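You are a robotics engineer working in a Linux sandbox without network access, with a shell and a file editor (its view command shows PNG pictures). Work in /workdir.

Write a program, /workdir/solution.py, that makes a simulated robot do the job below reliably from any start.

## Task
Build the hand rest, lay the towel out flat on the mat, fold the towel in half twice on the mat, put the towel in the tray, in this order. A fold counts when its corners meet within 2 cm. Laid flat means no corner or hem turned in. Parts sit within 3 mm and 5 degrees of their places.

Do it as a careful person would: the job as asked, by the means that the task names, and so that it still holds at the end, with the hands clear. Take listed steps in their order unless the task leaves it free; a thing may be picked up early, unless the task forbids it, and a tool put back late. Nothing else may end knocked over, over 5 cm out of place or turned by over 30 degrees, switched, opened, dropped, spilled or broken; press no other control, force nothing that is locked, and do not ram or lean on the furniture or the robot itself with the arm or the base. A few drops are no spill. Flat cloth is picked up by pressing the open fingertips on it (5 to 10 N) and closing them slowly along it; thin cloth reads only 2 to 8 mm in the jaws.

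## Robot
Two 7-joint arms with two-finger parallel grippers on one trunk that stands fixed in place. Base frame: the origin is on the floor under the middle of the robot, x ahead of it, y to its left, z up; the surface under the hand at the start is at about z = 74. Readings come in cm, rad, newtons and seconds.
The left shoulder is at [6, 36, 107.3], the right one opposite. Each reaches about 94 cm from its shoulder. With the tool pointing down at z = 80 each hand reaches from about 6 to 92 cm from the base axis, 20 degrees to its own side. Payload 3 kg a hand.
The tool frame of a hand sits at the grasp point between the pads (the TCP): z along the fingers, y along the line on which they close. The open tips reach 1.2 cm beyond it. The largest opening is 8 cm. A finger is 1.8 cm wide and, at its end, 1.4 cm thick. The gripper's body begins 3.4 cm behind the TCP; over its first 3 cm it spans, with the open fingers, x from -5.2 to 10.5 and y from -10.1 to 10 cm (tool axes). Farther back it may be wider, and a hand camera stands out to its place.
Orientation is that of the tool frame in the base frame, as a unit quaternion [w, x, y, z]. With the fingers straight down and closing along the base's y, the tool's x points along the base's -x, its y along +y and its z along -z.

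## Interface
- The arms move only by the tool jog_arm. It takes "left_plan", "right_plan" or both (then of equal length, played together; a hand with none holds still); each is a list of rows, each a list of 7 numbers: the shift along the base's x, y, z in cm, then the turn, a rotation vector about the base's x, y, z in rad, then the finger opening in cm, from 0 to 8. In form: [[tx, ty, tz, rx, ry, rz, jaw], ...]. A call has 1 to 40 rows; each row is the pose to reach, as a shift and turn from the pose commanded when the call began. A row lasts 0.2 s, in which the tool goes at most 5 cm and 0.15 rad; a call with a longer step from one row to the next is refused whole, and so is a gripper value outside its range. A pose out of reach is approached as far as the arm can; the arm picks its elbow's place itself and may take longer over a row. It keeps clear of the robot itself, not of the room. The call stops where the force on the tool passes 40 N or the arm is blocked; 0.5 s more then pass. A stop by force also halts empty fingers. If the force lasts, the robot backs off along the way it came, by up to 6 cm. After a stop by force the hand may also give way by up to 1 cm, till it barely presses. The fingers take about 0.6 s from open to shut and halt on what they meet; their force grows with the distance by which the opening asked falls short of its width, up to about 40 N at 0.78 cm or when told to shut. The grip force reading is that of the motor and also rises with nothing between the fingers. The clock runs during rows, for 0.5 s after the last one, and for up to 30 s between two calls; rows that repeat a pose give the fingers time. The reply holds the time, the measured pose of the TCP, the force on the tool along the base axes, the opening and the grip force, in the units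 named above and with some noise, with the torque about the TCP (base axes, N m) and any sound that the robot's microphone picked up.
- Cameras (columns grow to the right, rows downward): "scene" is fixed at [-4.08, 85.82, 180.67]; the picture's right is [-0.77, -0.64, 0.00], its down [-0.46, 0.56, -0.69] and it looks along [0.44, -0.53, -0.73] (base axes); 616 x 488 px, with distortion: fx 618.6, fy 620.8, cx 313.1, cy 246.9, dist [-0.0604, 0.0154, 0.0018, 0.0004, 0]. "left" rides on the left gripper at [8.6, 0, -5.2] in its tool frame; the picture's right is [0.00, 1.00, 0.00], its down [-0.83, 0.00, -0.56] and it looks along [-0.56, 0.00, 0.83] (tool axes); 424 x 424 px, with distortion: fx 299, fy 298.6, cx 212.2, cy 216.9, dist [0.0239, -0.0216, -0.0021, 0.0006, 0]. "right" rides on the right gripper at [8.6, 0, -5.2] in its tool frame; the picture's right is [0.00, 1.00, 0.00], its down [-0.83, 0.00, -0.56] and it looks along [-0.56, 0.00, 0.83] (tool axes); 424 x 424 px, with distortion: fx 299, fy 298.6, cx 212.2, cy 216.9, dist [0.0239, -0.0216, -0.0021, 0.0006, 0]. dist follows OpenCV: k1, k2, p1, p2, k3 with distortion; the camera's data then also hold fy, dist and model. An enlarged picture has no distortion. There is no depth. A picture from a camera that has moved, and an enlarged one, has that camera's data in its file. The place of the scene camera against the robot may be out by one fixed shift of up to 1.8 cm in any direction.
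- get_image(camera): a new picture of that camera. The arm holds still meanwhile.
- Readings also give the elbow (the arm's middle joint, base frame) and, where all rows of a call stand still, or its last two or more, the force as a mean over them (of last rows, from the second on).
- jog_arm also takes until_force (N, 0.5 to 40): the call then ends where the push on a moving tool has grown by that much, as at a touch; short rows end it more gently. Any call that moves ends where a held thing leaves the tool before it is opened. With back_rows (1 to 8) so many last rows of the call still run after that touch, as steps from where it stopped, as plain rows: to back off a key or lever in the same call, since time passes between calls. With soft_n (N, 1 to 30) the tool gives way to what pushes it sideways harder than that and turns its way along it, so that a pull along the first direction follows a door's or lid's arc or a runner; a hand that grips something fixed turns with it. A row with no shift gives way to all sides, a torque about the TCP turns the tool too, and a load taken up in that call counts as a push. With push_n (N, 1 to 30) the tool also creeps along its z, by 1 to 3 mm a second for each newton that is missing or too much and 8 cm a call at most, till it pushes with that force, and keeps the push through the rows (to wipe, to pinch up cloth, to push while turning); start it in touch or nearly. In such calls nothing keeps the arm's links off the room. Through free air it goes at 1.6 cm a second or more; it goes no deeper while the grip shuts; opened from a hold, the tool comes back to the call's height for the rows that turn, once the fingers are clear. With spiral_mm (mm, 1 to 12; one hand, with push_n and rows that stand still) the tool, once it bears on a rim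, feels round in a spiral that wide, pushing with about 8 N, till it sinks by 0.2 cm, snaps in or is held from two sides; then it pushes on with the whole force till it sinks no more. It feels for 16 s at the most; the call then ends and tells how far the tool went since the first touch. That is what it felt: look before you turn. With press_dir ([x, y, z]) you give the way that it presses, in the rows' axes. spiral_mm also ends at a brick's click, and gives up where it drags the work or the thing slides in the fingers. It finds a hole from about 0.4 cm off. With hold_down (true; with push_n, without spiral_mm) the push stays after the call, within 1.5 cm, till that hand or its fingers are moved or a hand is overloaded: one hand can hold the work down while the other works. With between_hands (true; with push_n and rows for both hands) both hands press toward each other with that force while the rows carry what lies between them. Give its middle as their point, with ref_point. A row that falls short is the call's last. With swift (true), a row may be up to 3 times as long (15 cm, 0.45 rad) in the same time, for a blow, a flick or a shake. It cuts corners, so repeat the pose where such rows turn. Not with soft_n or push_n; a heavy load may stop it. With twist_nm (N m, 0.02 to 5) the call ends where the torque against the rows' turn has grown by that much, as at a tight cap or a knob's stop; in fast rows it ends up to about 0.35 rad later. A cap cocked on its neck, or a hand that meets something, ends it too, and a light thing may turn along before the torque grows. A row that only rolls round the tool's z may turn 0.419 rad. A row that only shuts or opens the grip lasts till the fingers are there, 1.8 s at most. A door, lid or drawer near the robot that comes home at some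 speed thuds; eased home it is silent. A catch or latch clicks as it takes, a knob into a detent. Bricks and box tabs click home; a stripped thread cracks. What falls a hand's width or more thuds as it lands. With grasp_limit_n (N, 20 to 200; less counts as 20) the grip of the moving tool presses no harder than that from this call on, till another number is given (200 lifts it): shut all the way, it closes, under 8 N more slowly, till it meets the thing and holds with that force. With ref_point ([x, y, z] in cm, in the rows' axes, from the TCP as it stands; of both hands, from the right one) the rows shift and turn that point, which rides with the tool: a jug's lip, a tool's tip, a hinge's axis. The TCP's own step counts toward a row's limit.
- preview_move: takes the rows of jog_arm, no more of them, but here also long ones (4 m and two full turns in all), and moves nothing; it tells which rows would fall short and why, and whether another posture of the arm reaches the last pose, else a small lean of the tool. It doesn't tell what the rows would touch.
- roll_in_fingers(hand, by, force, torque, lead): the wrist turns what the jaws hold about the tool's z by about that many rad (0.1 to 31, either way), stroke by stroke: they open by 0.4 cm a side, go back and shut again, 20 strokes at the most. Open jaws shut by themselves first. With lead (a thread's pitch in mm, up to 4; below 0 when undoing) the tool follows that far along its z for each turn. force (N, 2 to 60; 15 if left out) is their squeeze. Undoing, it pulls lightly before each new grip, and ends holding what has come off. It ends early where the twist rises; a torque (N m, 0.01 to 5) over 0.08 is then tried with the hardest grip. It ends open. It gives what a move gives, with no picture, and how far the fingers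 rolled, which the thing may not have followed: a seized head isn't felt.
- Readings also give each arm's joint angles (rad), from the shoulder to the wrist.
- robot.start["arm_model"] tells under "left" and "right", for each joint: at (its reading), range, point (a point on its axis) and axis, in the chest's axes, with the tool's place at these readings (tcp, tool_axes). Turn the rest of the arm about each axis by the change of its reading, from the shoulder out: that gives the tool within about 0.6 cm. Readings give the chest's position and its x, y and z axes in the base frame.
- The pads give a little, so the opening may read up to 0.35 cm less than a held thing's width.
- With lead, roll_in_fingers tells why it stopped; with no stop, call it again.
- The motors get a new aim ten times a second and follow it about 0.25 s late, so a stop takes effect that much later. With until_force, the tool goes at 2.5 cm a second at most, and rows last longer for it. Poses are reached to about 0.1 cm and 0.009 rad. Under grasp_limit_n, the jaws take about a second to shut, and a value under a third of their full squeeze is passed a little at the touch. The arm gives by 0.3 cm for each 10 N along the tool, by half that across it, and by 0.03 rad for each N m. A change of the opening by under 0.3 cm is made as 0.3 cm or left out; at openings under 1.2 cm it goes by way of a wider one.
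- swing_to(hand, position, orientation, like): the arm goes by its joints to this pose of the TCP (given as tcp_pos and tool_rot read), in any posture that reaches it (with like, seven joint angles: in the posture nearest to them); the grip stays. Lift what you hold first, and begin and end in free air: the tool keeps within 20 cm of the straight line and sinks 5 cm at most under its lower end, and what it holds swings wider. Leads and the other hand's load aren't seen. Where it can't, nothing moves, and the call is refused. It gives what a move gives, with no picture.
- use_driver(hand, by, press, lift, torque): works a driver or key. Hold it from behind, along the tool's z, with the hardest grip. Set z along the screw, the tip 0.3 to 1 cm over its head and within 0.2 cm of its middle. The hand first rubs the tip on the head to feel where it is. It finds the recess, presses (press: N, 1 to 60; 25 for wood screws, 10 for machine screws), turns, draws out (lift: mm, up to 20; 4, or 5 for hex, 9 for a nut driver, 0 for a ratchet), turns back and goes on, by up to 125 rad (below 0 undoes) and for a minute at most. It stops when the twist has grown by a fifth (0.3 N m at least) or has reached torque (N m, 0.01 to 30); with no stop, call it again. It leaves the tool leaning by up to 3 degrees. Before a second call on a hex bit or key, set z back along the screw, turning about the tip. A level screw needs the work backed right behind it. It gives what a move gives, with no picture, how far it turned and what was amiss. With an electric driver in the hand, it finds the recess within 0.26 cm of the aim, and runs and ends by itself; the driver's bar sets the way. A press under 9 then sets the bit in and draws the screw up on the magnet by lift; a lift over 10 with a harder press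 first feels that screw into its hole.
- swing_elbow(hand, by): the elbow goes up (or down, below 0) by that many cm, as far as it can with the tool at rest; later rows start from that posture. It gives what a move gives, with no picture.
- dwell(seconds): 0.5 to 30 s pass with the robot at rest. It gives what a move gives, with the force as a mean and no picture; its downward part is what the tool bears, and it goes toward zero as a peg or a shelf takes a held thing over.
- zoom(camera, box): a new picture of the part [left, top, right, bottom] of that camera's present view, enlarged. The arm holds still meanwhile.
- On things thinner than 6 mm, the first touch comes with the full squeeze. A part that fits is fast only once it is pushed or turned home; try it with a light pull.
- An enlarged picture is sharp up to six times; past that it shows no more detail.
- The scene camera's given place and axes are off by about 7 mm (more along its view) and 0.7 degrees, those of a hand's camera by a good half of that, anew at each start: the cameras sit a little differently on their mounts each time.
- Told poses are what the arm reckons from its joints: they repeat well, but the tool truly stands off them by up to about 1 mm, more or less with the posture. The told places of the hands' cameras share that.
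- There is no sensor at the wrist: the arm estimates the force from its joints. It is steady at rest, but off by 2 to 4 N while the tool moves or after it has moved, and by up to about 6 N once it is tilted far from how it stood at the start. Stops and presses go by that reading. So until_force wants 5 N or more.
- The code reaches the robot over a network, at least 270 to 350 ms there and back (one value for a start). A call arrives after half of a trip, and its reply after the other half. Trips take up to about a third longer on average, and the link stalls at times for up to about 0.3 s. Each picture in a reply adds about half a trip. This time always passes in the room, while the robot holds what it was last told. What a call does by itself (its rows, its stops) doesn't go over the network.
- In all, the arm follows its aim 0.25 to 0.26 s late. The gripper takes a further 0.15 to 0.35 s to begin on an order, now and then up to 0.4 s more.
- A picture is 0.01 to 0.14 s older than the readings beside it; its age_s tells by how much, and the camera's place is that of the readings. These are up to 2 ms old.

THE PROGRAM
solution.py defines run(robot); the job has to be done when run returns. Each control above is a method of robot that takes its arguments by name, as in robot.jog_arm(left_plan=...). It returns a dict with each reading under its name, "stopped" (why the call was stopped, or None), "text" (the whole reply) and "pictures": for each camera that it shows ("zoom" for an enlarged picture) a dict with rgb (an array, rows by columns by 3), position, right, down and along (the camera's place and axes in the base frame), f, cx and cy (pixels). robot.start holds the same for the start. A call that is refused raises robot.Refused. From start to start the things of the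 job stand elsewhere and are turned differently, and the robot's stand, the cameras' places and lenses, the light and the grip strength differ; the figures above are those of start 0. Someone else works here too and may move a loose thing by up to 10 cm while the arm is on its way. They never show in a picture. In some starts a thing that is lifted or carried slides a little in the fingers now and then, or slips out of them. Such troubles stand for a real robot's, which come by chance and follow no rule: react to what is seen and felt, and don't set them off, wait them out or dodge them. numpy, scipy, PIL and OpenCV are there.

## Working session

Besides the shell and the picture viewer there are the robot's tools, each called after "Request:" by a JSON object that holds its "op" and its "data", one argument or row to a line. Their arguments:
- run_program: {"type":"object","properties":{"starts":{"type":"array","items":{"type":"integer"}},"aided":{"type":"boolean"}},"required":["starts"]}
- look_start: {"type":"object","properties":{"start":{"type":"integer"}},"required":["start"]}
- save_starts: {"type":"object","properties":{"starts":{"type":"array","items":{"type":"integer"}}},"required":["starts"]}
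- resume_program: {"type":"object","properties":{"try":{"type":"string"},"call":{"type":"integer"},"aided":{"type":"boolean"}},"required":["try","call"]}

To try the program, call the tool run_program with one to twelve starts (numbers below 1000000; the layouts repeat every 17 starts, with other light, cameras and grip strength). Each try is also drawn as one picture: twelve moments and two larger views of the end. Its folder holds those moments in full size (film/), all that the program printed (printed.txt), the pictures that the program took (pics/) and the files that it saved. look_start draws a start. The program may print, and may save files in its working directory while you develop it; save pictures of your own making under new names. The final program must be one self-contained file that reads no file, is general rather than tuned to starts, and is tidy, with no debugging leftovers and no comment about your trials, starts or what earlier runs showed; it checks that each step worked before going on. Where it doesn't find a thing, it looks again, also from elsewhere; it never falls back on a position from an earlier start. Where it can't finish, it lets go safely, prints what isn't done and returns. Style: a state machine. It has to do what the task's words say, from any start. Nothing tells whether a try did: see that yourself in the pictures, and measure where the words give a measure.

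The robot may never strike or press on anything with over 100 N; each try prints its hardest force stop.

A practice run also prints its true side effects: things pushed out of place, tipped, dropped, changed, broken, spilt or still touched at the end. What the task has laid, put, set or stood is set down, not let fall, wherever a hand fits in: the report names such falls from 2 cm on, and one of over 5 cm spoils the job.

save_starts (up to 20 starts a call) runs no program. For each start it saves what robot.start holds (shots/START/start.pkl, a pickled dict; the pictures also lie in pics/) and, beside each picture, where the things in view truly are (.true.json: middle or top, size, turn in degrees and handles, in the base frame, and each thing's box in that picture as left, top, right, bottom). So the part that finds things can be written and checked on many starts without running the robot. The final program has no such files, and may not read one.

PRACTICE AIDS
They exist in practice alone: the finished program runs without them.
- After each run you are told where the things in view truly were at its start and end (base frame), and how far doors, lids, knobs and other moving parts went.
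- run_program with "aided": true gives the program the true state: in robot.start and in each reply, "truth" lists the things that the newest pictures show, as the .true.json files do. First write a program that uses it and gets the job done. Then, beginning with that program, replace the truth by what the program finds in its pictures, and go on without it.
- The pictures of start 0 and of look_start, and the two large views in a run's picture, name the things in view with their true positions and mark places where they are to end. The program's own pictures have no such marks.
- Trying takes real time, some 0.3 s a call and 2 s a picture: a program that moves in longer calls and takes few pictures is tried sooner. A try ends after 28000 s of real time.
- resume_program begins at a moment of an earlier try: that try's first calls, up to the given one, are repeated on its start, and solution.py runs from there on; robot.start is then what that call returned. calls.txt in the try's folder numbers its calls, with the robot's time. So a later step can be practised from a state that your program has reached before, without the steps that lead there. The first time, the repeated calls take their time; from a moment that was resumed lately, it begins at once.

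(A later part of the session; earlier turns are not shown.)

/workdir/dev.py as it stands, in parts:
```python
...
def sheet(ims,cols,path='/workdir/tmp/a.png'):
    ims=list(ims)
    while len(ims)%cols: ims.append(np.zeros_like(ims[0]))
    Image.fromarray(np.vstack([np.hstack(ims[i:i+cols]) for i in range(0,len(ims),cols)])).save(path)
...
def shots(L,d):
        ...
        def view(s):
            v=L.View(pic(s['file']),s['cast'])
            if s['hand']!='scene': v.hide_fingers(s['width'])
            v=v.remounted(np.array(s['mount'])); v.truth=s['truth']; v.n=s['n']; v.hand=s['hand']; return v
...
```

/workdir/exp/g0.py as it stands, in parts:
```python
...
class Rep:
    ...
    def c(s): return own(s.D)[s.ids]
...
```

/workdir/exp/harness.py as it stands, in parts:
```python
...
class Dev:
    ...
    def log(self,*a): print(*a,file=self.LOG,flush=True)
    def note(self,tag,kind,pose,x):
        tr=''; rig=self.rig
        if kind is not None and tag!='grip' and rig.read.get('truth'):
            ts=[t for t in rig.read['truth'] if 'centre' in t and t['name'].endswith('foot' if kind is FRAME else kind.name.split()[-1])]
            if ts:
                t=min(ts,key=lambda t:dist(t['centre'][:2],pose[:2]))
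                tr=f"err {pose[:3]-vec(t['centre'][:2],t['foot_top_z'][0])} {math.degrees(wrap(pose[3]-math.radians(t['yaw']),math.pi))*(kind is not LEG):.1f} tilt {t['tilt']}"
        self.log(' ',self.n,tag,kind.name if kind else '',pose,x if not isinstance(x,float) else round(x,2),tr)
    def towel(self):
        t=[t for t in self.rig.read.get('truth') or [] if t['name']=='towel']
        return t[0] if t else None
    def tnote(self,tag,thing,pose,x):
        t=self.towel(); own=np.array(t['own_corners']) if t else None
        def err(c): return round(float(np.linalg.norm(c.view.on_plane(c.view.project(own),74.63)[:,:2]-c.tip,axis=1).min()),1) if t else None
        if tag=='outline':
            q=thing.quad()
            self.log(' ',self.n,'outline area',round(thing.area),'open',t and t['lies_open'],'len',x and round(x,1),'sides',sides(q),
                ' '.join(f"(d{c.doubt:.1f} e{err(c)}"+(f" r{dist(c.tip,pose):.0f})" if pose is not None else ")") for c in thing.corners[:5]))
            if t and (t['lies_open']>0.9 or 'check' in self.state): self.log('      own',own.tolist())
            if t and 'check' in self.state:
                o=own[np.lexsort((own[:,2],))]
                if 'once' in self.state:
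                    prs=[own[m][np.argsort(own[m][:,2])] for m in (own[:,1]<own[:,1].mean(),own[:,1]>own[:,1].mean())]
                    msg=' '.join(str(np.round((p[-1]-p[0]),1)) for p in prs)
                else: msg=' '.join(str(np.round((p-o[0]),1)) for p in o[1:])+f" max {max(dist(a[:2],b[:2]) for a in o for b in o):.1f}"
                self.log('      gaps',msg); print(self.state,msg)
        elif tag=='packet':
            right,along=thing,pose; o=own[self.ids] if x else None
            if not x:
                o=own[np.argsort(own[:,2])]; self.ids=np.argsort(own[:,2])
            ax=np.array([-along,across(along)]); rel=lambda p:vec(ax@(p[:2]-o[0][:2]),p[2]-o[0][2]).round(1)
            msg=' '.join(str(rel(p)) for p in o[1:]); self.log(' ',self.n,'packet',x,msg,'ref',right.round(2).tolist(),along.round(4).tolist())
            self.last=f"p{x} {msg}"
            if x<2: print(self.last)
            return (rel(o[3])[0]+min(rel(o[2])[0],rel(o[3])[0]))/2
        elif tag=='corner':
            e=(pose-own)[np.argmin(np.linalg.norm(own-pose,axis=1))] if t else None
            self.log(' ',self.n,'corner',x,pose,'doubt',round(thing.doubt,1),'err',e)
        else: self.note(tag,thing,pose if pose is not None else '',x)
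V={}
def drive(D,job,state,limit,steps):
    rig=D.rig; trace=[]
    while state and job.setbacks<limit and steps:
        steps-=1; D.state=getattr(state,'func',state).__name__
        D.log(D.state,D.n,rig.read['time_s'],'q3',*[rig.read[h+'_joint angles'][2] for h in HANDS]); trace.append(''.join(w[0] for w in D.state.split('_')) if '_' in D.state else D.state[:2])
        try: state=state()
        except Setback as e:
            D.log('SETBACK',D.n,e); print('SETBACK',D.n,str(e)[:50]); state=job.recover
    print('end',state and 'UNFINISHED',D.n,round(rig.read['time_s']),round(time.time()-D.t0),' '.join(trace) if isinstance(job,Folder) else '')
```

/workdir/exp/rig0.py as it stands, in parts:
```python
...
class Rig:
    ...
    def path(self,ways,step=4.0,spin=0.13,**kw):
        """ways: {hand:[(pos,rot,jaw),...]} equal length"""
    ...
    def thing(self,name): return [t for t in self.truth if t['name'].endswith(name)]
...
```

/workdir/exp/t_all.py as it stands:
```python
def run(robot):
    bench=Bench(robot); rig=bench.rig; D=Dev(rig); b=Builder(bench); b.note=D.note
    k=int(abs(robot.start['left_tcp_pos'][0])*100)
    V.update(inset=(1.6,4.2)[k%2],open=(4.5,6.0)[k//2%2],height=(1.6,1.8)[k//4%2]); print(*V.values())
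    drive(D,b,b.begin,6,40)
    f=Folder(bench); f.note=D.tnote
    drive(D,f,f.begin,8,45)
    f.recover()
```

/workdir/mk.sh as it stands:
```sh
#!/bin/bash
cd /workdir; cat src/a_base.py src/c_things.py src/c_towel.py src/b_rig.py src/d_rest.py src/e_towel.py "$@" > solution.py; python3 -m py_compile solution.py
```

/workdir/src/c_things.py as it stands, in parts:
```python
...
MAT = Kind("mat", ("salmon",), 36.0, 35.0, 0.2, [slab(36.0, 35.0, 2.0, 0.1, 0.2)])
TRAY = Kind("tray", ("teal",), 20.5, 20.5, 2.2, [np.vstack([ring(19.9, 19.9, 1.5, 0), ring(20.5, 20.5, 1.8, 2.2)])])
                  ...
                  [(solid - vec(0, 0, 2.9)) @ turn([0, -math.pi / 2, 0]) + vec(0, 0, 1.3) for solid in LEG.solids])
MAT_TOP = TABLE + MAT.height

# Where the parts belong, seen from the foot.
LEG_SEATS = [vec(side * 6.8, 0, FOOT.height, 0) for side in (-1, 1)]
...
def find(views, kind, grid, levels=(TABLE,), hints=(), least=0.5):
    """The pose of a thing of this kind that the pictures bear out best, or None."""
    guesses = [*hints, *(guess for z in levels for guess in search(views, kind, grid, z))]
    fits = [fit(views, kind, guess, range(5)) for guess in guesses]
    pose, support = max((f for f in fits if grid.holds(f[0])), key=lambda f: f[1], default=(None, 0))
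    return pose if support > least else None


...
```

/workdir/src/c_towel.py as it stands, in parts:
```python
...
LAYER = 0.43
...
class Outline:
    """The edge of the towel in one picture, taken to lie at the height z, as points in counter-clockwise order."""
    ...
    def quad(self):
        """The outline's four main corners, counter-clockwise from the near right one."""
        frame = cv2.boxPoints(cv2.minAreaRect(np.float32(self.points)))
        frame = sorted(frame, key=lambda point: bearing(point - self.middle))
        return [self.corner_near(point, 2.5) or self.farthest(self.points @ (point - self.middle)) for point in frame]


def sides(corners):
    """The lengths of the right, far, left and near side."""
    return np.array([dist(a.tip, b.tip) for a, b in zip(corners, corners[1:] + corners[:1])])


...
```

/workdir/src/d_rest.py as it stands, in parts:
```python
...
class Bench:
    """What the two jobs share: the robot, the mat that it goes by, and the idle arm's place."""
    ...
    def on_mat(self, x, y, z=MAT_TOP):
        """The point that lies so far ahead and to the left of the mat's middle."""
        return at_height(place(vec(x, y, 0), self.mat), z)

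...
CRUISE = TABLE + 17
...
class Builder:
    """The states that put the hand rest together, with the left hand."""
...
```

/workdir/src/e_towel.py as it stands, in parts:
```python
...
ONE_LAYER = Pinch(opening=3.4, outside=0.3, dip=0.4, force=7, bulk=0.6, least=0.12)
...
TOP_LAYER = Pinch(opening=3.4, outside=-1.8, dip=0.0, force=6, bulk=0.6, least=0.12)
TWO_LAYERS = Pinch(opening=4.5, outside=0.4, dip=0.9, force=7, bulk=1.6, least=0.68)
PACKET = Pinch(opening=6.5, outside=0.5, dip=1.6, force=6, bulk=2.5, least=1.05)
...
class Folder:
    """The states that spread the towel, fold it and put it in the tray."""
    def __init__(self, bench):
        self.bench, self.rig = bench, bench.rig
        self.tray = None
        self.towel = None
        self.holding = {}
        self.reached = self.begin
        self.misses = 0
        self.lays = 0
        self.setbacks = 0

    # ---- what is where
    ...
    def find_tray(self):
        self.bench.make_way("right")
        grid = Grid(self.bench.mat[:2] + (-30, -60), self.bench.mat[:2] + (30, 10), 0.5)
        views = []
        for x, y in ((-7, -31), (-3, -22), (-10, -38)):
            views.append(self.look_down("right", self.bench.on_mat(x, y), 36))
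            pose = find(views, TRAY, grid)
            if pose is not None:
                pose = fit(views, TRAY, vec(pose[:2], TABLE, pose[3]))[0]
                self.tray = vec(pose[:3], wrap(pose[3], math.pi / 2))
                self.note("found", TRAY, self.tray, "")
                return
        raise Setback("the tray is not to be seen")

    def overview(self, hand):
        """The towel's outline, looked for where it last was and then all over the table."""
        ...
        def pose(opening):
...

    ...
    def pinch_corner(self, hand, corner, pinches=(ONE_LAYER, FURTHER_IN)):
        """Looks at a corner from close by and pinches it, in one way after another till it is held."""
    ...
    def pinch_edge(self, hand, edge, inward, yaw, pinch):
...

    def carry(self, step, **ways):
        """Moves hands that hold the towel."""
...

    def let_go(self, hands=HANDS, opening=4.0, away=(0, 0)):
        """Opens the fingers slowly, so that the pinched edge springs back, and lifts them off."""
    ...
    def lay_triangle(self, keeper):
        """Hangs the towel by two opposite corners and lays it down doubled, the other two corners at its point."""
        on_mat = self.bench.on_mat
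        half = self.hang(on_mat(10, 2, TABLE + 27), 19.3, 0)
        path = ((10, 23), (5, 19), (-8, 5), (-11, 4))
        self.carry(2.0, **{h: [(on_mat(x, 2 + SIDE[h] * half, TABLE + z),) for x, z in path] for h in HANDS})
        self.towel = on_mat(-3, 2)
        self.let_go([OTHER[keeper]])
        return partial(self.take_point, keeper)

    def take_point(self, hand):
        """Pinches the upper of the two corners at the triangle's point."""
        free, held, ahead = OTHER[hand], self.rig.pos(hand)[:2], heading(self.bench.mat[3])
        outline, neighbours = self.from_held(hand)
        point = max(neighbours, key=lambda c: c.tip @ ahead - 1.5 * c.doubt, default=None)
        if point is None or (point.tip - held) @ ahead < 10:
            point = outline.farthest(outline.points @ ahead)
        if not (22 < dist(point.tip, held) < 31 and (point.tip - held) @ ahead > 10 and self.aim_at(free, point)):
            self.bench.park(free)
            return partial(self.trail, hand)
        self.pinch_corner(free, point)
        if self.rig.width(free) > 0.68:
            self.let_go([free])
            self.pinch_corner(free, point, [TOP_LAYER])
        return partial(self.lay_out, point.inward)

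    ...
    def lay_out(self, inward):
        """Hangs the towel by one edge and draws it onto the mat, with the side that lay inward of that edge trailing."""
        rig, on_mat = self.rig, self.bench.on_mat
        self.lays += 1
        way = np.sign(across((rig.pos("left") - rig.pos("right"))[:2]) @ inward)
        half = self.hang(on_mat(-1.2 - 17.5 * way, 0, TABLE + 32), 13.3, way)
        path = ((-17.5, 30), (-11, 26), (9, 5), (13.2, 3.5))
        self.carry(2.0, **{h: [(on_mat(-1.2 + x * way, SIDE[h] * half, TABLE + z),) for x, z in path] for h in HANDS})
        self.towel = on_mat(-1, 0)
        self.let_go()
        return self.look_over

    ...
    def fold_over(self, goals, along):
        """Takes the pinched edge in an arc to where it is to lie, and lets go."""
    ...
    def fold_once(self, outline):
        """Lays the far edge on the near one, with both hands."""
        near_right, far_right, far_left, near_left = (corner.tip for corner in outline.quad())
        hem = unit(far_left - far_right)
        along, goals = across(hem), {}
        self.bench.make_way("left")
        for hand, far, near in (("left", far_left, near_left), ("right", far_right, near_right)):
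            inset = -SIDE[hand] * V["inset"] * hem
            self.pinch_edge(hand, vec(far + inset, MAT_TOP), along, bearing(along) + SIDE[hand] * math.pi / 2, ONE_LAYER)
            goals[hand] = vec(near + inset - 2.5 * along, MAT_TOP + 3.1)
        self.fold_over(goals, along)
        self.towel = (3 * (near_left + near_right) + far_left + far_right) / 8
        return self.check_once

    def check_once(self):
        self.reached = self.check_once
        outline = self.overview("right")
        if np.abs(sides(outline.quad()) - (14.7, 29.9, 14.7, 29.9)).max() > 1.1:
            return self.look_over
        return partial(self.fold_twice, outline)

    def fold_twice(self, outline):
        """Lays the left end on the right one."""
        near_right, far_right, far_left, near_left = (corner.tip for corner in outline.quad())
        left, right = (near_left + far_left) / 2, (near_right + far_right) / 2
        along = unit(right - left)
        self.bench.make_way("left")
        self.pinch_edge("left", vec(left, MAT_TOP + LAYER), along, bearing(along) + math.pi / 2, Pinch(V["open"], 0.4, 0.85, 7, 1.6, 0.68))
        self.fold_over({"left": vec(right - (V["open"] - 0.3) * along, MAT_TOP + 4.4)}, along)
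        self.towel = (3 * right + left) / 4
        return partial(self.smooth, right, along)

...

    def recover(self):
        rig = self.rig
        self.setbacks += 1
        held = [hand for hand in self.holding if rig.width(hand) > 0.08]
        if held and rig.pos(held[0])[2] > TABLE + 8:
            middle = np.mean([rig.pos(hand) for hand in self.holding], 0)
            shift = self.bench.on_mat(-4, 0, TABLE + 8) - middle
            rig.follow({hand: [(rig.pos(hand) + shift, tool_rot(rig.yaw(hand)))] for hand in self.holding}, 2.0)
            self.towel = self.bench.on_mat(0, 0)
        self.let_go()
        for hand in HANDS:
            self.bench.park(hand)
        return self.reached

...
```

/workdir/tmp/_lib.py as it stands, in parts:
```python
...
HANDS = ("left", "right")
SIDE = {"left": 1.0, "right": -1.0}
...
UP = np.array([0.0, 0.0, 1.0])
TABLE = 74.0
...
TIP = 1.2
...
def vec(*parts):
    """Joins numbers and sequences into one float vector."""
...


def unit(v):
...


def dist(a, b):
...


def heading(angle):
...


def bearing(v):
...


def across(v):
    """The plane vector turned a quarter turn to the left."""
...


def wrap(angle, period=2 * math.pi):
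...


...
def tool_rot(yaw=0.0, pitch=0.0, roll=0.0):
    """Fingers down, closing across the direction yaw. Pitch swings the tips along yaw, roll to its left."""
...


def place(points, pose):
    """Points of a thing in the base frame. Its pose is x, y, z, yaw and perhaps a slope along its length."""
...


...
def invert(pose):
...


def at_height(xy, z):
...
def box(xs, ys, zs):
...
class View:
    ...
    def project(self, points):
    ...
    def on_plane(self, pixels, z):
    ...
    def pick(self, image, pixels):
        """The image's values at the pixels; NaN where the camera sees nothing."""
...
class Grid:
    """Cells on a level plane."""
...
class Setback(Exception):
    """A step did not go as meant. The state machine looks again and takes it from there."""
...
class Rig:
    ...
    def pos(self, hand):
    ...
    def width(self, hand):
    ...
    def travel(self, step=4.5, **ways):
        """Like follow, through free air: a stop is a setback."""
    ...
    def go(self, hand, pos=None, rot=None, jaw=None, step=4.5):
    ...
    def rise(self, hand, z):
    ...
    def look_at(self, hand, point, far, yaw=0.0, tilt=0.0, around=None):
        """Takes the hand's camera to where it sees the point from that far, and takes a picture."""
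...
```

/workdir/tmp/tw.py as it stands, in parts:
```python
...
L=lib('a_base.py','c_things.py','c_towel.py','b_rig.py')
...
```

```bash
cd /workdir; sed -n '/^begin/,$p' runs/031_start16/log.txt | grep -v "own\|STOP" | tail -n +60 | sed -n '/^begin/,$p' | cut -c1-150 | head -5; awk '/^begin/{n++} n==2' runs/031_start16/log.txt | grep -v "own\|STOP\|hang" | cut -c1-150 | head -70
```

```text
begin 194 404.3 q3 0.634 -0.333
  208 found tray [ 46.33 -33.89  74.    -0.02]  err [0.03 0.11 0.  ] 89.7 tilt 0
look_over 208 433.2 q3 -0.005 0.051
  210 outline area 333 open 0.4 len  sides [24.98  6.12 22.2  20.54] (d0.8 e0.1) (d2.2 e0.3) (d3.8 e0.3) (d4.3 e5.7) (d6.0 e4.1)
  210 pair   (inf, False) 
begin 194 404.3 q3 0.634 -0.333
  208 found tray [ 46.33 -33.89  74.    -0.02]  err [0.03 0.11 0.  ] 89.7 tilt 0
look_over 208 433.2 q3 -0.005 0.051
  210 outline area 333 open 0.4 len  sides [24.98  6.12 22.2  20.54] (d0.8 e0.1) (d2.2 e0.3) (d3.8 e0.3) (d4.3 e5.7) (d6.0 e4.1)
  210 pair   (inf, False) 
lift 210 436.3 q3 -0.005 0.066
  212 corner right [ 64.83 -22.05  75.23] doubt 1.3 err [0.23 0.15 0.03]
  217 pinched  [ 64.9  -24.82  76.93] ('right', 0.49, 6.8) 
trail 217 454.7 q3 -0.005 0.202
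regrasp 220 475.3 q3 -0.005 0.316
  222 outline area 355 open 0.4 len 39.0 sides [ 0.   40.36  5.55 42.35] (d0.6 e0.0 r39) (d4.0 e6.9 r11) (d4.9 e2.1 r0) (d7.4 e2.3 r4)
  224 corner left [54.95 13.27 74.63] doubt 0.6 err [-0.05 -0.03  0.03]
  229 pinched  [55.15 10.53 76.72] ('left', 0.27, 27.0) 
lay_triangle 229 492.4 q3 0.49 0.316
take_point 233 505.4 q3 0.339 -0.099
  236 outline area 421 open 0.48 len 40.4 sides [ 0.   42.81  0.19 42.75] (d1.3 e0.3 r27) (d2.9 e0.3 r40) (d4.9 e1.2 r2)
  238 corner right [60.26 -1.39 75.83] doubt 1.1 err [ 0.06 -0.19  0.63]
  243 pinched  [57.5  -1.25 76.93] ('right', 0.5, 27.3) 
lay_out 243 524.4 q3 0.337 0.152
look_over 247 540.9 q3 0.456 0.009
  254 outline area 458 open 0.53 len  sides [ 0.   42.01  0.97 42.09] (d0.8 e0.2) (d2.5 e0.4) (d4.1 e0.1)
  254 pair   (inf, False) 
lift 254 552.2 q3 0.024 -0.005
  256 corner right [ 38.95 -18.72  76.03] doubt 3.2 err [ 0.05  0.08 -0.27]
  261 pinched  [ 41.4  -17.33  77.14] ('right', 0.41, 26.6) 
trail 261 567.4 q3 0.024 0.042
regrasp 263 581.8 q3 0.024 -0.096
  265 outline area 336 open 0.37 len 40.1 sides [ 3.52 40.79  0.   41.99] (d1.6 e5.6 r16) (d3.0 e2.7 r3) (d3.5 e2.3 r1) (d4.2 e0.1 r40)
  267 corner left [53.59 14.83 74.73] doubt 3.0 err [-0.11 -0.07  0.03]
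  272 pinched  [53.88 12.08 76.88] ('left', 0.36, 26.6) 
lay_triangle 272 598.5 q3 0.499 -0.096
take_point 276 612.9 q3 0.389 -0.417
  279 outline area 411 open 0.49 len 41.1 sides [ 0.   40.86  0.   40.86] (d1.7 e0.2 r26) (d3.3 e2.1 r0) (d3.7 e8.6 r7) (d3.9 e0.2 r41)
  281 corner right [59.34 -1.29 75.13] doubt 2.2 err [-0.06  0.01  0.23]
  286 pinched  [56.53 -1.26 77.03] ('right', 0.49, 27.1) 
lay_out 286 632.1 q3 0.387 -0.113
look_over 290 648.5 q3 0.497 -0.326
  295 outline area 448 open 0.52 len  sides [ 0.   42.55  0.   42.55] (d2.5 e0.4) (d2.5 e0.2) (d4.6 e0.2)
  295 pair   (inf, False) 
lift 295 657.5 q3 0.052 -0.33
  297 corner right [ 38.88 -19.04  75.63] doubt 3.2 err [ 0.08  0.16 -0.17]
  302 pinched  [ 41.24 -17.65  77.06] ('right', 0.42, 27.2) 
trail 302 671.8 q3 0.052 0.278
regrasp 304 685.4 q3 0.052 -0.508
  306 outline area 300 open 0.33 len 40.0 sides [ 0.   42.08  0.   42.08] (d1.5 e3.9 r15) (d3.5 e2.4 r3) (d3.5 e0.1 r40) (d4.2 e3.3 r1)
  308 corner left [53.88 14.43 74.63] doubt 3.3 err [-0.32 -0.07  0.03]
  313 pinched  [54.06 11.74 76.89] ('left', 0.38, 26.8) 
lay_triangle 313 702.4 q3 0.529 -0.506
take_point 317 715.7 q3 0.412 -1.063
  320 outline area 406 open 0.49 len 41.0 sides [ 0.   41.47  0.   41.47] (d1.7 e0.1 r26) (d3.6 e0.3 r41) (d3.9 e2.0 r1) (d4.2 e9.5 r7)
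  322 corner right [58.84 -1.25 75.23] doubt 2.7 err [-0.06  0.15 -0.07]
  327 pinched  [56.05 -1.22 77.06] ('right', 0.62, 9.0) 
lay_out 327 734.0 q3 0.41 -0.468
look_over 331 750.2 q3 0.52 -0.742
  336 outline area 450 open 0.52 len  sides [ 0.   43.09  0.   43.09] (d2.3 e0.4) (d2.4 e0.2) (d3.8 e0.1)
  336 pair   (inf, False) 
lift 336 759.2 q3 0.073 -0.813
  340 corner right [ 39.45 -19.87  75.73] doubt 3.3 err [ 0.15  0.03 -0.37]
  345 pinched  [ 41.73 -18.35  77.15] ('right', 0.41, 26.6) 
trail 345 780.4 q3 0.073 -0.157
regrasp 347 794.2 q3 0.072 0.709
  349 outline area 305 open 0.35 len 39.8 sides [ 0.   41.69  0.   41.69] (d1.8 e5.0 r15) (d3.3 e2.3 r3) (d3.7 e0.3 r40) (d3.9 e2.4 r1)
  351 corner left [54.84 14.15 74.83] doubt 3.2 err [-0.26 -0.05  0.23]
  356 pinched  [55.03 11.44 76.86] ('left', 0.35, 27.0) 
lay_triangle 356 811.5 q3 0.553 0.709
take_point 360 825.2 q3 0.442 0.15
  363 outline area 411 open 0.49 len 40.9 sides [ 0.   41.06  0.   41.06] (d1.4 e0.2 r26) (d3.6 e0.4 r41) (d4.0 e2.0 r0) (d4.3 e9.3 r7)
  365 corner right [59.36 -1.27 74.63] doubt 2.4 err [-0.04  0.23 -0.27]
  370 pinched  [56.58 -1.15 77.01] ('right', 0.48, 26.9) 
lay_out 370 843.3 q3 0.443 0.365
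```

```bash
cd /workdir && for r in runs/031_start*; do echo -n "${r:9} "; grep -A3 "^stow\|^fold_twice" $r/log.txt | grep pinched | sed 's/.*(\(.*\))/\1/' | tr '\n' '|';  grep -A9 "^stow" $r/log.txt | grep "found tray" | awk '{print $(NF-8),$(NF-7)}' | tr '\n' ' '; echo; done; python3 - <<'E'
import sys; sys.path.insert(0,'/workdir/tmp')
from tw import *
ims=[]
for st in (0,1,2,4,5,6,11,12,14,15):
    S=shots(L,f'031_start{st}')
    own=lambda s:np.array([t for t in s['truth'] if t['name']=='towel'][0]['own_corners'])
    i=max(k for k,s in enumerate(S) if s['state']=='look_over'); C=own(S[i]); k=np.argmin(C[:,0]+C[:,1])
    a=own([s for s in S if s['state']=='check_once'][-1])[k]; b=own([s for s in S if s['state']=='smooth'][0])[k];c=own([s for s in S if s['state']=='smooth'][-1])[k]
    print(st,'c1 moves',(a-C[k])[:2],(b-C[k])[:2],(c-C[k])[:2])
    if st in (0,2,5,11,15):
      for state in ('stow','check_stowed'):
        s=[s for s in S if s['state']==state][-1]; ims.append(cv2.resize(s.view().rgb,(300,300),interpolation=cv2.INTER_AREA))
sheet(ims[::2]+ims[1::2],5)
E
```

```text
start0 'left', 0.77, 32.8 |'right', 1.34, 37.5 |0.03 err 
start1 'left', 0.82, 18.7 |'right', 1.03, 27.9 |'right', 1.36, 28.3 |-0.02] err 0.26 err 
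start11 'left', 0.79, 30.3 |'right', 1.5, 35.9 |0.39 err 
start12 'left', 0.92, 29.4 |'right', 1.1, 29.8 |0.1 err 
start14 'left', 0.65, 14.0 |'left', 0.85, 28.5 |'right', 1.5, 28.6 |0.23 err 
start15 'left', 0.91, 16.9 |'right', 1.4, 20.5 |0.3 err 
start16 
start2 'left', 0.89, 20.5 |'right', 1.27, 22.2 |0.1 err 
start3 'left', 1.02, 23.9 |
start4 'left', 0.82, 23.7 |'right', 0.95, 23.9 |'right', 1.09, 29.2 |err [ 0.18 err 
start5 'left', 0.84, 23.6 |'right', 1.24, 25.1 |0.05 err 
start6 'left', 0.81, 32.3 |'right', 1.18, 31.3 |0.27 err 
0 c1 moves [0. 0.] [0. 0.] [0. 0.]
1 c1 moves [ 0.  -0.1] [ 0.  -0.1] [ 0.  -0.1]
2 c1 moves [ 0.  -0.6] [ 0.  -0.6] [ 0.  -0.6]
4 c1 moves [-0.2 -0.3] [-0.2 -0.3] [-0.2 -0.3]
5 c1 moves [0.5 0. ] [0.5 0. ] [0.5 0. ]
6 c1 moves [0.2 0. ] [0.2 0. ] [0.2 0. ]
11 c1 moves [0.  0.1] [0.  0.1] [0. 0.]
12 c1 moves [0. 0.] [0. 0.] [0. 0.]
14 c1 moves [ 0.2 -0.1] [ 0.2 -0.1] [ 0.3 -0.1]
15 c1 moves [0.4 0.1] [0.4 0.1] [0.4 0.1]
```

View /workdir/tmp/a.png

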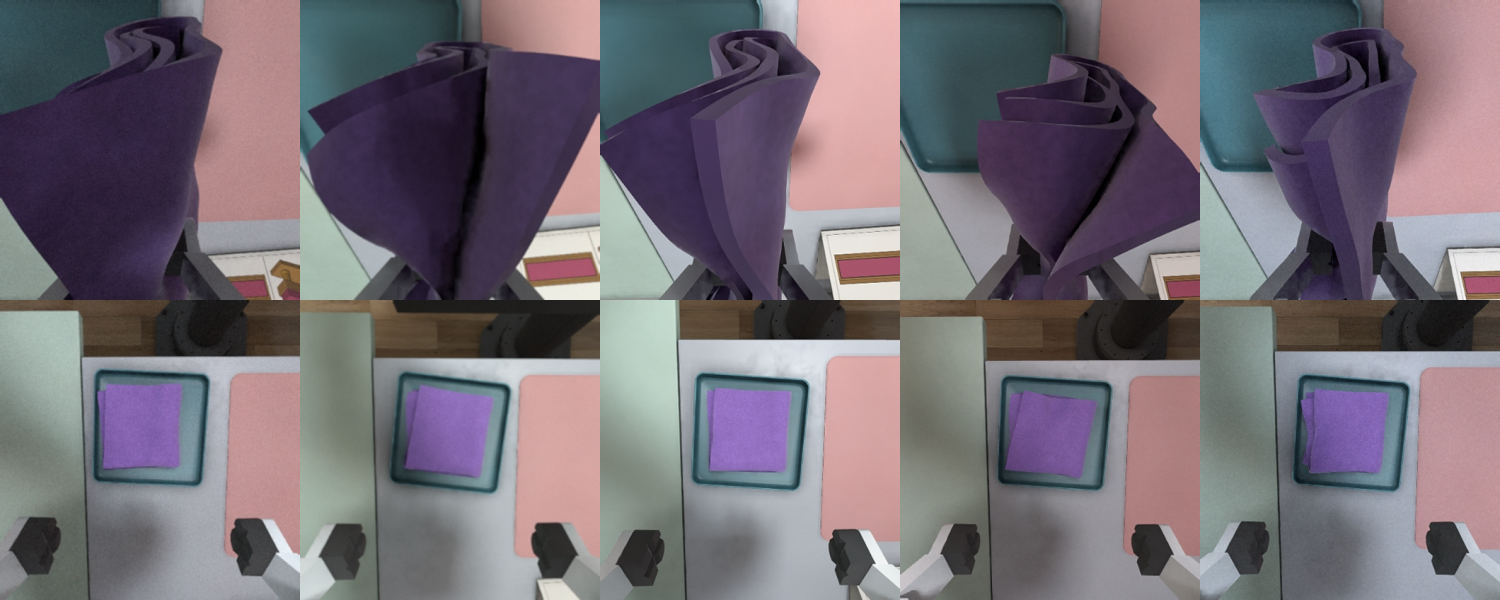

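```bash
cd /workdir
cat > tmp/te.py <<'E'
import sys; sys.path.insert(0,'/workdir'); sys.path.insert(0,'/workdir/tmp')
from tw import *
from scipy import ndimage
ims=[]
for st in (0,1,2,4,5,6,11,12,14,15):
    S=[s for s in shots(L,f'031_start{st}') if s['state']=='smooth']
    for s in (S[0],S[-1]):
        v=s.view(); own=np.array([t for t in s['truth'] if t['name']=='towel'][0]['own_corners']); c=own.mean(0)
        g=L.Grid(c[:2]-3,c[:2]+9,0.05); P=L.at_height(g.xy,76.3)
        li=np.nan_to_num(v.pick(v.light.mean(2),v.project(P)),nan=4)
        gy=ndimage.gaussian_filter(li,(8,1.5),order=(0,1))/0.05; gx=ndimage.gaussian_filter(li,(1.5,8),order=(1,0))/0.05
        im=np.uint8(np.clip(np.stack([np.abs(gy),np.abs(gx),0*gx],-1)*600,0,255)).copy()
        for p in v.on_plane(v.project(own),76.3): cv2.circle(im,tuple(int(x) for x in ((p[:2]-g.low)/0.05)[::-1]),2,(255,255,255),-1)
        cv2.putText(im,f"{st}:{s['n']}",(150,230),0,0.5,(255,255,255),1); ims.append(im[:240,:240])
sheet(ims,5)
E
python3 tmp/te.py
```

```text
(no output)
```

View /workdir/tmp/a.png

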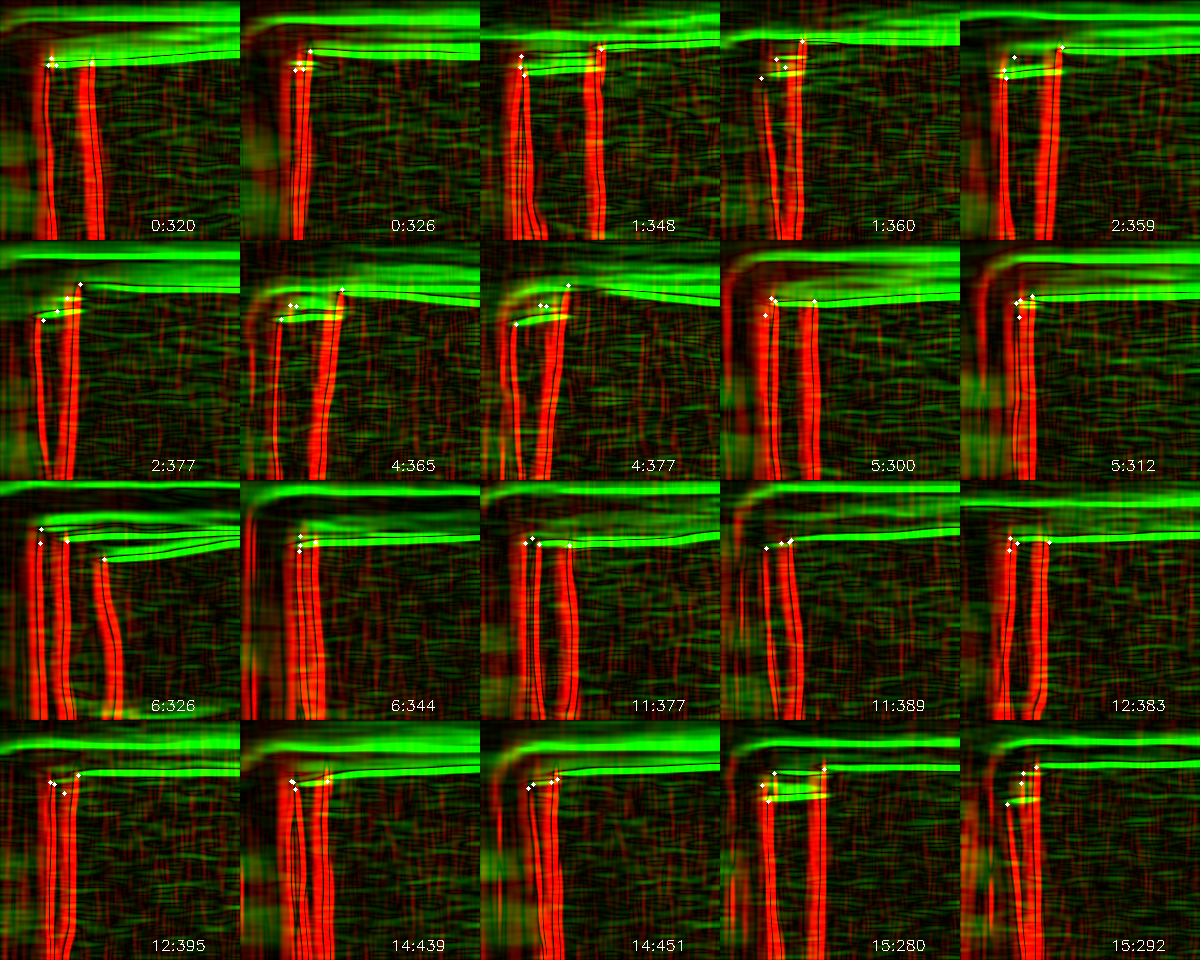

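```bash
cd /workdir && cat >> src/c_towel.py <<'E'

class Packet:
    """The twice folded towel from above: its top corner, and the corners that stick out from under it."""

    STEP = 0.05

    def __init__(self, outline):
        near_right, far_right, far_left, near_left = (corner.tip for corner in outline.quad())
        ahead = unit(far_left - near_left + across(far_right - far_left))
        self.axes = np.array([ahead, across(ahead)])
        local = outline.points @ self.axes.T
        self.tips = np.array([outline.points[np.argmin(local @ way)] for way in ((1, 0.35), (1, 1), (0.35, 1))])
        origin = (self.tips @ self.axes.T).min(0)
        grid = Grid(origin - 1.5, origin + 8, self.STEP)
        pixels = outline.view.project(at_height(grid.xy @ self.axes, outline.z))
        light = np.nan_to_num(outline.view.pick(outline.view.light.mean(2), pixels))
        slant, inset = self.innermost_edge(light, 2.2, 6.0)
        other, depth = self.innermost_edge(light.T, inset + 0.8, 4.0)
        self.top = (origin + np.linalg.solve([[1, -other], [-slant, 1]], [depth, inset])) @ self.axes

    def innermost_edge(self, light, start, reach):
        """The slope and offset of the last line of light or shade that runs down a 3 cm strip of rows."""
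        steps = np.arange(len(light)) * self.STEP - 1.5
        rows = (steps > min(start, 4.5)) & (steps < min(start, 4.5) + 3)
        change = np.abs(ndimage.gaussian_filter(light, (8, 1.5), order=(0, 1)))[rows] / self.STEP
        sharp = (change > max(0.25, 8 * np.median(change[:, steps > 4]))) & (steps[:light.shape[1]] < reach)
        offsets = np.where(sharp, steps, -1.5).max(1) - 0.2
        slope = float(np.clip(np.median(offsets[30:] - offsets[:-30]) / (30 * self.STEP), -0.25, 0.25))
        return slope, float(np.median(offsets - slope * steps[rows]))

    @property
    def spread(self):
        """The greatest distance between two of the corners that can be seen."""
        corners = [self.top, *self.tips]
        return max(dist(a, b) for a, b in product(corners, repeat=2))

E
cat > tmp/te2.py <<'E'
import sys; sys.path.insert(0,'/workdir'); sys.path.insert(0,'/workdir/tmp')
from tw import *
for st in (0,1,2,3,4,5,6,11,12,14,15):
    S=[s for s in shots(L,f'031_start{st}') if s['state'] in('smooth','check_stowed')]
    out=[]
    for s in S:
        v=s.view(); t=[t for t in s['truth'] if t['name']=='towel'][0]; own=np.array(t['own_corners']); 
        if s is S[0]: ids=np.argsort(own[:,2])
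        o=L.Outline(v,L.vec(t['centre']),16,75.6+0.2*(s['state']!='smooth')); p=L.Packet(o)
        true=v.on_plane(v.project(own),o.z)[:,:2]
        out.append(f"{(p.top-true[ids[3]]).round(1)} {p.spread:.1f}/{max(L.dist(a,b) for a in own[:,:2] for b in own[:,:2]):.1f}")
    print(st,' | '.join(out))
E
python3 tmp/te2.py
```

```text
0 [-0.1 -0.3] 1.8/2.2 | [-0.1 -0.5] 1.3/1.1 | [-0.2 -0.2] 2.5/2.2Traceback (most recent call last):
  File "/workdir/tmp/te2.py", line 9, in <module>
    o=L.Outline(v,L.vec(t['centre']),16,75.6+0.2*(s['state']!='smooth')); p=L.Packet(o)
                                                                            ~~~~~~~~^^^
  File "/workdir/tmp/_lib.py", line 568, in __init__
    slant, inset = self.innermost_edge(light, 2.2, 6.0)
                   ~~~~~~~~~~~~~~~~~~~^^^^^^^^^^^^^^^^^
  File "/workdir/tmp/_lib.py", line 577, in innermost_edge
    sharp = (change > max(0.25, 8 * np.median(change[:, steps > 4]))) & (steps[:light.shape[1]] < reach)
                                              ~~~~~~^^^^^^^^^^^^^^
IndexError: boolean index did not match indexed array along axis 1; size of axis is 191 but size of corresponding boolean axis is 190
```

```bash
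cd /workdir && python3 - <<'E'
f='src/c_towel.py'; s=open(f).read()
s=s.replace('''        grid = Grid(origin - 1.5, origin + 8, self.STEP)
        pixels = outline.view.project(at_height(grid.xy @ self.axes, outline.z))
''','''        cells = origin + np.stack(np.meshgrid(self.STEPS, self.STEPS, indexing="ij"), -1)
        pixels = outline.view.project(at_height(cells @ self.axes, outline.z))
''').replace('''    STEP = 0.05

    def __init__(self, outline):''','''    STEP = 0.05
    STEPS = np.arange(-1.5, 8.0, STEP)

    def __init__(self, outline):''').replace('''        steps = np.arange(len(light)) * self.STEP - 1.5
        rows = (steps > min(start, 4.5)) & (steps < min(start, 4.5) + 3)
''','''        steps = self.STEPS
        rows = np.abs(steps - min(start, 4.5) - 1.5) < 1.5
''').replace('(steps[:light.shape[1]] < reach)','(steps < reach)').replace('np.where(sharp, steps, -1.5).max(1) - 0.2','np.where(sharp, steps, 0).max(1) - 0.1')
open(f,'w').write(s)
E
python3 tmp/te2.py
```

```text
0 [ 0.  -0.1] 2.0/2.2 | [-0.  -0.4] 1.3/1.1 | [-0.1 -0.1] 2.5/2.2
1 [ 0.3 -0.1] 3.8/4.3 | [ 0.7 -0.1] 2.4/3.0 | [-0.  -0.2] 3.1/2.7 | [0. 0.] 3.4/2.8
2 [ 0.6 -0.2] 2.9/3.2 | [ 0.6 -0.1] 2.7/2.9 | [ 0.1 -0.2] 2.9/2.6 | [-0.1 -0.2] 3.0/2.5 | [-0.1 -0.1] 3.2/2.6
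3 [ 0. -0.] 1.7/1.9 | [-0.2 -0.3] 3.1/3.3
4 [ 0.2 -0.2] 3.8/3.5 | [ 0.1 -0.1] 3.6/3.4 | [ 0.1 -0.1] 3.7/3.3 | [ 0.1 -0.3] 3.4/3.1
5 [ 0.2 -0.1] 2.5/2.7 | [ 0.1 -0.1] 0.7/1.2 | [ 0.3 -0.2] 0.8/1.1 | [ 0.  -0.4] 1.9/1.7
6 [ 0.1 -0.2] 3.3/3.8 | [ 0.  -0.1] 1.3/1.8 | [-0.  -0.1] 1.0/1.6 | [-0.  -0.1] 0.7/1.2 | [ 0.4 -0.1] 1.5/2.0
11 [-0.1  0.1] 2.4/2.6 | [ 0.1 -0.2] 1.6/2.2 | [ 0.2 -0.2] 1.0/1.5 | [0.  0.1] 2.7/2.6
12 [-0.2 -0.3] 1.8/2.2 | [-0.  -0.3] 1.5/1.9 | [ 0.2 -0.3] 1.2/1.6 | [-0.1 -0.3] 1.8/1.7
14 [-0.3 -0.2] 1.5/2.1 | [-0.2 -0.4] 1.1/1.8 | [-0.  -0.4] 1.0/1.6 | [ 0.4 -0. ] 1.3/2.0
15 [ 0.1 -0.1] 3.1/3.5 | [ 0.3 -0.2] 2.4/3.1 | [-0.  0.] 2.5/2.3 | [ 0.1 -0.2] 3.9/3.3
```

```bash
cd /workdir && python3 - <<'E'
def sub(f,a,b,n=1):
    s=open(f).read(); assert s.count(a)>=1,(f,a); open(f,'w').write(s.replace(a,b) if n==0 else s.replace(a,b,n))
f='src/c_towel.py'
sub(f,'np.where(sharp, steps, 0).max(1) - 0.1','np.where(sharp, steps, 0).max(1)')
sub(f,'''    @property
    def spread(self):
        """The greatest distance between two of the corners that can be seen."""
        corners = [self.top, *self.tips]
        return max(dist(a, b) for a, b in product(corners, repeat=2))
''','')
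sub(f,'''        self.tips = np.array([outline.points[np.argmin(local @ way)] for way in ((1, 0.35), (1, 1), (0.35, 1))])
        origin = (self.tips @ self.axes.T).min(0)
''','''        self.tips = [outline.points[np.argmin(local @ way)] for way in ((1, 0.4), (1, 1), (0.4, 1))]
        origin = (self.tips @ self.axes.T).min(0)
''')
sub(f,'near_right, far_right, far_left, near_left = (corner.tip for corner in outline.quad())\n        ahead','_, far_right, far_left, near_left = (corner.tip for corner in outline.quad())\n        ahead')
f='src/e_towel.py'
sub(f,'''            pose = find(views, TRAY, grid)
''','''            pose = find(views, TRAY, grid, hints=[self.tray] * (self.tray is not None))
''')
sub(f,'''        self.pinch_corner(free, point)
        if self.rig.width(free) > 0.68:''','''        self.points += 1
        self.pinch_corner(free, point, (ONE_LAYER, TOP_LAYER) if (self.points + V["apex"]) % 2 else (TOP_LAYER, ONE_LAYER))
        if self.rig.width(free) > 0.68:''')
sub(f,'''        self.lays = 0
        self.setbacks''','''        self.lays = 0
        self.points = 0
        self.setbacks''')
sub(f,'''            inset = -SIDE[hand] * V["inset"] * hem
''','''            inset = -SIDE[hand] * 2.4 * hem
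''')
sub(f,'''vec(near + inset - 2.5 * along, MAT_TOP + 3.1)''','''vec(near + inset - 2.4 * along + V["skew"] * (0.85 * SIDE[hand] * along - hem), MAT_TOP + 3.1)''')
sub(f,'''SIDE[h] * half, TABLE + z),) for x, z in path] for h in HANDS})
        self.towel = on_mat(-1, 0)''','''0.8 + SIDE[h] * half, TABLE + z),) for x, z in path] for h in HANDS})
        self.towel = on_mat(-1, 0)''')
sub(f,'on_mat(-1.2 - 17.5 * way, 0, TABLE + 32)','on_mat(-1.2 - 17.5 * way, 0.8, TABLE + 32)')
sub(f,'(14.7, 29.9, 14.7, 29.9)).max() > 1.1','(14.8, 30.1, 14.8, 30.1)).max() > 1.2')
s=open(f).read()
i=s.index('        self.pinch_edge("left", vec(left, MAT_TOP + LAYER)'); j=s.index('    def recover(self):')
s=s[:i]+'''        self.pinch_edge("left", vec(left, MAT_TOP + LAYER), along, bearing(along) + math.pi / 2, TWO_LAYERS)
        self.fold_over({"left": vec(right - 3.3 * along, MAT_TOP + 4.4)}, along)
        self.towel = (3 * right + left) / 4
        return partial(self.check_twice, [near_right + 0.3 * (across(along) - along)])

    def packet(self, outline, floor):
        """Looks straight down on the corners of the twice folded towel."""
        self.rig.rise("right", CRUISE)
        self.rig.go("right", jaw=8.0)
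        corner, middle = outline.quad()[0].tip, vec(outline.middle, floor + 1.5)
        around = middle + box((-11, 11), (-11, 11), (0,))
        view = self.rig.look_at("right", vec(0.7 * corner + 0.3 * middle[:2], middle[2]), 30, around=around)
        return Packet(Outline(view, middle, 16, floor + 1.2))

    def nudge(self, point, shift, height):
        """Draws the top layer along under the closed fingertips."""
        start = vec(point, height + TIP)
        end = start + vec(shift, 0)
        self.rig.travel(3.0, right=[(start + 7 * UP, tool_rot(), 0.0), (start + 2 * UP,)])
        self.rig.travel(0.5, right=[(start,), (start,), (end,), (end,), (end + UP,)])

    def tidy(self, outline, floor, covered=()):
        """Nudges the top corner towards the others while that helps; returns how far apart the corners are."""
        before = math.inf
        for tries in range(4):
            packet = self.packet(outline, floor)
            corners = [packet.top, *packet.tips, *covered]
            spread = max(dist(a, b) for a, b in product(corners, repeat=2))
            way = max((tip - packet.top for tip in corners), key=np.linalg.norm)
            self.note("packet", packet, way, (tries, spread))
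            if np.linalg.norm(way) < 1.3 or tries == 3 or tries == 2 and spread > before - 0.2:
                break
            before = spread
            shift = unit(way) * min(np.linalg.norm(way) - 0.8, 1.8)
            self.nudge(packet.top + vec(2.5, 4.5) @ packet.axes, shift, floor + V["height"] - 0.1 * tries)
        return spread

    def is_packet(self, outline):
        return np.abs(sides(outline.quad()) - 15.2).max() < 1.9

    def check_twice(self, covered=()):
        self.reached = self.check_twice
        outline = self.overview("right")
        if not self.is_packet(outline):
            return self.check_once
        self.tidy(outline, MAT_TOP, covered)
        return self.stow

    def stow(self):
        """Takes the folded towel by an edge, the open one if it can, and lays it in the tray."""
        rig, hand = self.rig, "right"
        self.find_tray()
        corners = [corner.tip for corner in self.overview(hand).quad()]
        edges = [((a + b) / 2, across(unit(b - a))) for a, b in zip(corners, corners[1:])]
        edge, aim = next(((e, aim) for e, inward in edges if (aim := self.aim(hand, e, inward, PACKET))), (None, None))
        if aim is None:
            raise Setback("the folded towel is out of reach")
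        _, inward, yaw = aim
        self.pinch_edge(hand, vec(edge, MAT_TOP + 4 * LAYER), inward, yaw, PACKET)
        start, swing = rig.pos(hand), wrap(self.tray[3] - bearing(inward), math.pi / 2)
        back, floor = vec(heading(bearing(inward) + swing), 0), vec(self.tray[:2], TRAY_FLOOR)
        lifting = [(start + vec(inward * x, z),) for x, z in ((1.5, 3.5), (8, 11), (10, 18))]
        self.carry(1.5, **{hand: lifting + [(floor + 9.5 * back + 20 * UP, tool_rot(yaw + swing))]})
        self.carry(1.5, **{hand: [(floor + x * back + z * UP,) for x, z in ((7.6, 14), (-2.4, 4.6), (-4.4, 2.6))]})
        self.towel = self.tray[:2]
        self.let_go(HANDS, 5.5)
        return self.check_stowed

    def check_stowed(self):
        self.reached = self.check_stowed
        self.find_tray()
        outline = self.overview("right")
        if not self.is_packet(outline):
            return self.look_over
        inside = np.abs(place(at_height(outline.points, TABLE), invert(self.tray))[:, :2]).max()
        self.note("tray", None, inside, "")
        if inside > TRAY.width / 2:
            return self.stow
        self.tidy(outline, TRAY_FLOOR)
        return None

'''+s[j:]
open(f,'w').write(s)
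sub('src/c_things.py','MAT_TOP = TABLE + MAT.height\n','MAT_TOP = TABLE + MAT.height\nTRAY_FLOOR = TABLE + 0.4\n')
h='exp/harness.py'
s=open(h).read()
i=s.index("        elif tag=='packet':"); j=s.index("        elif tag=='corner':")
s=s[:i]+'''        elif tag=='packet':
            if not t: return self.log(' ',self.n,'packet',x[0],'way',pose,'seen %.1f'%x[1])
            o=own[self.ids]; msg=' '.join(str((p-o[0]).round(1)) for p in o[1:])+' max %.1f'%max(dist(a[:2],b[:2]) for a in o for b in o)
            self.log(' ',self.n,'packet',x[0],msg,'seen %.1f'%x[1],'way',pose.round(1),'err',(thing.top-o[3,:2]).round(1))
'''+s[j:]
i=s.index("            if t and 'check' in self.state:"); j=s.index("        elif tag=='packet':")
s=s[:i]+'''            if t and self.state=='look_over' and t['lies_open']>0.9:
                r=own[:,:2]-own[:,:2].mean(0); self.ids=[int(np.argmax(r@w)) for w in ((-1,-1),(1,-1),(1,1),(-1,1))]
            if t and self.state=='check_once' and hasattr(self,'ids'):
                o=own[self.ids]; self.log('      gaps',(o[1]-o[0]).round(1),(o[2]-o[3]).round(1))
'''+s[j:]
s=s.replace("print('SETBACK',D.n,str(e)[:50]); ","").replace("""    print('end',state and 'UNFINISHED',D.n,round(rig.read['time_s']),round(time.time()-D.t0),' '.join(trace) if isinstance(job,Folder) else '')""","""    D.log('END',state and 'UNFINISHED',D.n,round(rig.read['time_s']),' '.join(trace) if isinstance(job,Folder) else '')""")
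open(h,'w').write(s)
open('exp/t_all.py','w').write('''def run(robot):
    bench=Bench(robot); rig=bench.rig; D=Dev(rig); b=Builder(bench); b.note=D.note
    k=int(abs(robot.start['left_tcp_pos'][0])*100)
    V.update(skew=(0.5,0.9)[k%2],apex=k//2%2,height=(1.75,1.85)[k//4%2]); D.log('VAR',V)
    drive(D,b,b.begin,6,40)
    f=Folder(bench); f.note=D.tnote
    drive(D,f,f.begin,8,45)
    f.recover()
''')
open('sm.sh','w').write('''#!/bin/bash
# sm.sh RUN [regex]: summary of the logs
for r in /workdir/runs/$1_start*; do echo "== ${r##*_start}"; grep -E "${2:-^VAR|^END|^SETBACK|gaps|packet}" $r/log.txt | sed 's/\\[ */[/g; s/  */ /g; s/ \\]/]/g' | cut -c1-${3:-125}; done
''')
E
chmod +x sm.sh; ./mk.sh exp/harness.py exp/t_all.py; python3 tmp/undef.py | grep -v local; sed -n '/def fold_once/,/def check_twice/p' src/e_towel.py | head -40
```

```text
unused globals {'run'}
unused methods set()
    def fold_once(self, outline):
        """Lays the far edge on the near one, with both hands."""
        near_right, far_right, far_left, near_left = (corner.tip for corner in outline.quad())
        hem = unit(far_left - far_right)
        along, goals = across(hem), {}
        self.bench.make_way("left")
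        for hand, far, near in (("left", far_left, near_left), ("right", far_right, near_right)):
            inset = -SIDE[hand] * 2.4 * hem
            self.pinch_edge(hand, vec(far + inset, MAT_TOP), along, bearing(along) + SIDE[hand] * math.pi / 2, ONE_LAYER)
            goals[hand] = vec(near + inset - 2.4 * along + V["skew"] * (0.85 * SIDE[hand] * along - hem), MAT_TOP + 3.1)
        self.fold_over(goals, along)
        self.towel = (3 * (near_left + near_right) + far_left + far_right) / 8
        return self.check_once

    def check_once(self):
        self.reached = self.check_once
        outline = self.overview("right")
        if np.abs(sides(outline.quad()) - (14.8, 30.1, 14.8, 30.1)).max() > 1.2:
            return self.look_over
        return partial(self.fold_twice, outline)

    def fold_twice(self, outline):
        """Lays the left end on the right one."""
        near_right, far_right, far_left, near_left = (corner.tip for corner in outline.quad())
        left, right = (near_left + far_left) / 2, (near_right + far_right) / 2
        along = unit(right - left)
        self.bench.make_way("left")
        self.pinch_edge("left", vec(left, MAT_TOP + LAYER), along, bearing(along) + math.pi / 2, TWO_LAYERS)
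        self.fold_over({"left": vec(right - 3.3 * along, MAT_TOP + 4.4)}, along)
        self.towel = (3 * right + left) / 4
        return partial(self.check_twice, [near_right + 0.3 * (across(along) - along)])

    def packet(self, outline, floor):
        """Looks straight down on the corners of the twice folded towel."""
        self.rig.rise("right", CRUISE)
        self.rig.go("right", jaw=8.0)
        corner, middle = outline.quad()[0].tip, vec(outline.middle, floor + 1.5)
        around = middle + box((-11, 11), (-11, 11), (0,))
        view = self.rig.look_at("right", vec(0.7 * corner + 0.3 * middle[:2], middle[2]), 30, around=around)
        return Packet(Outline(view, middle, 16, floor + 1.2))
```

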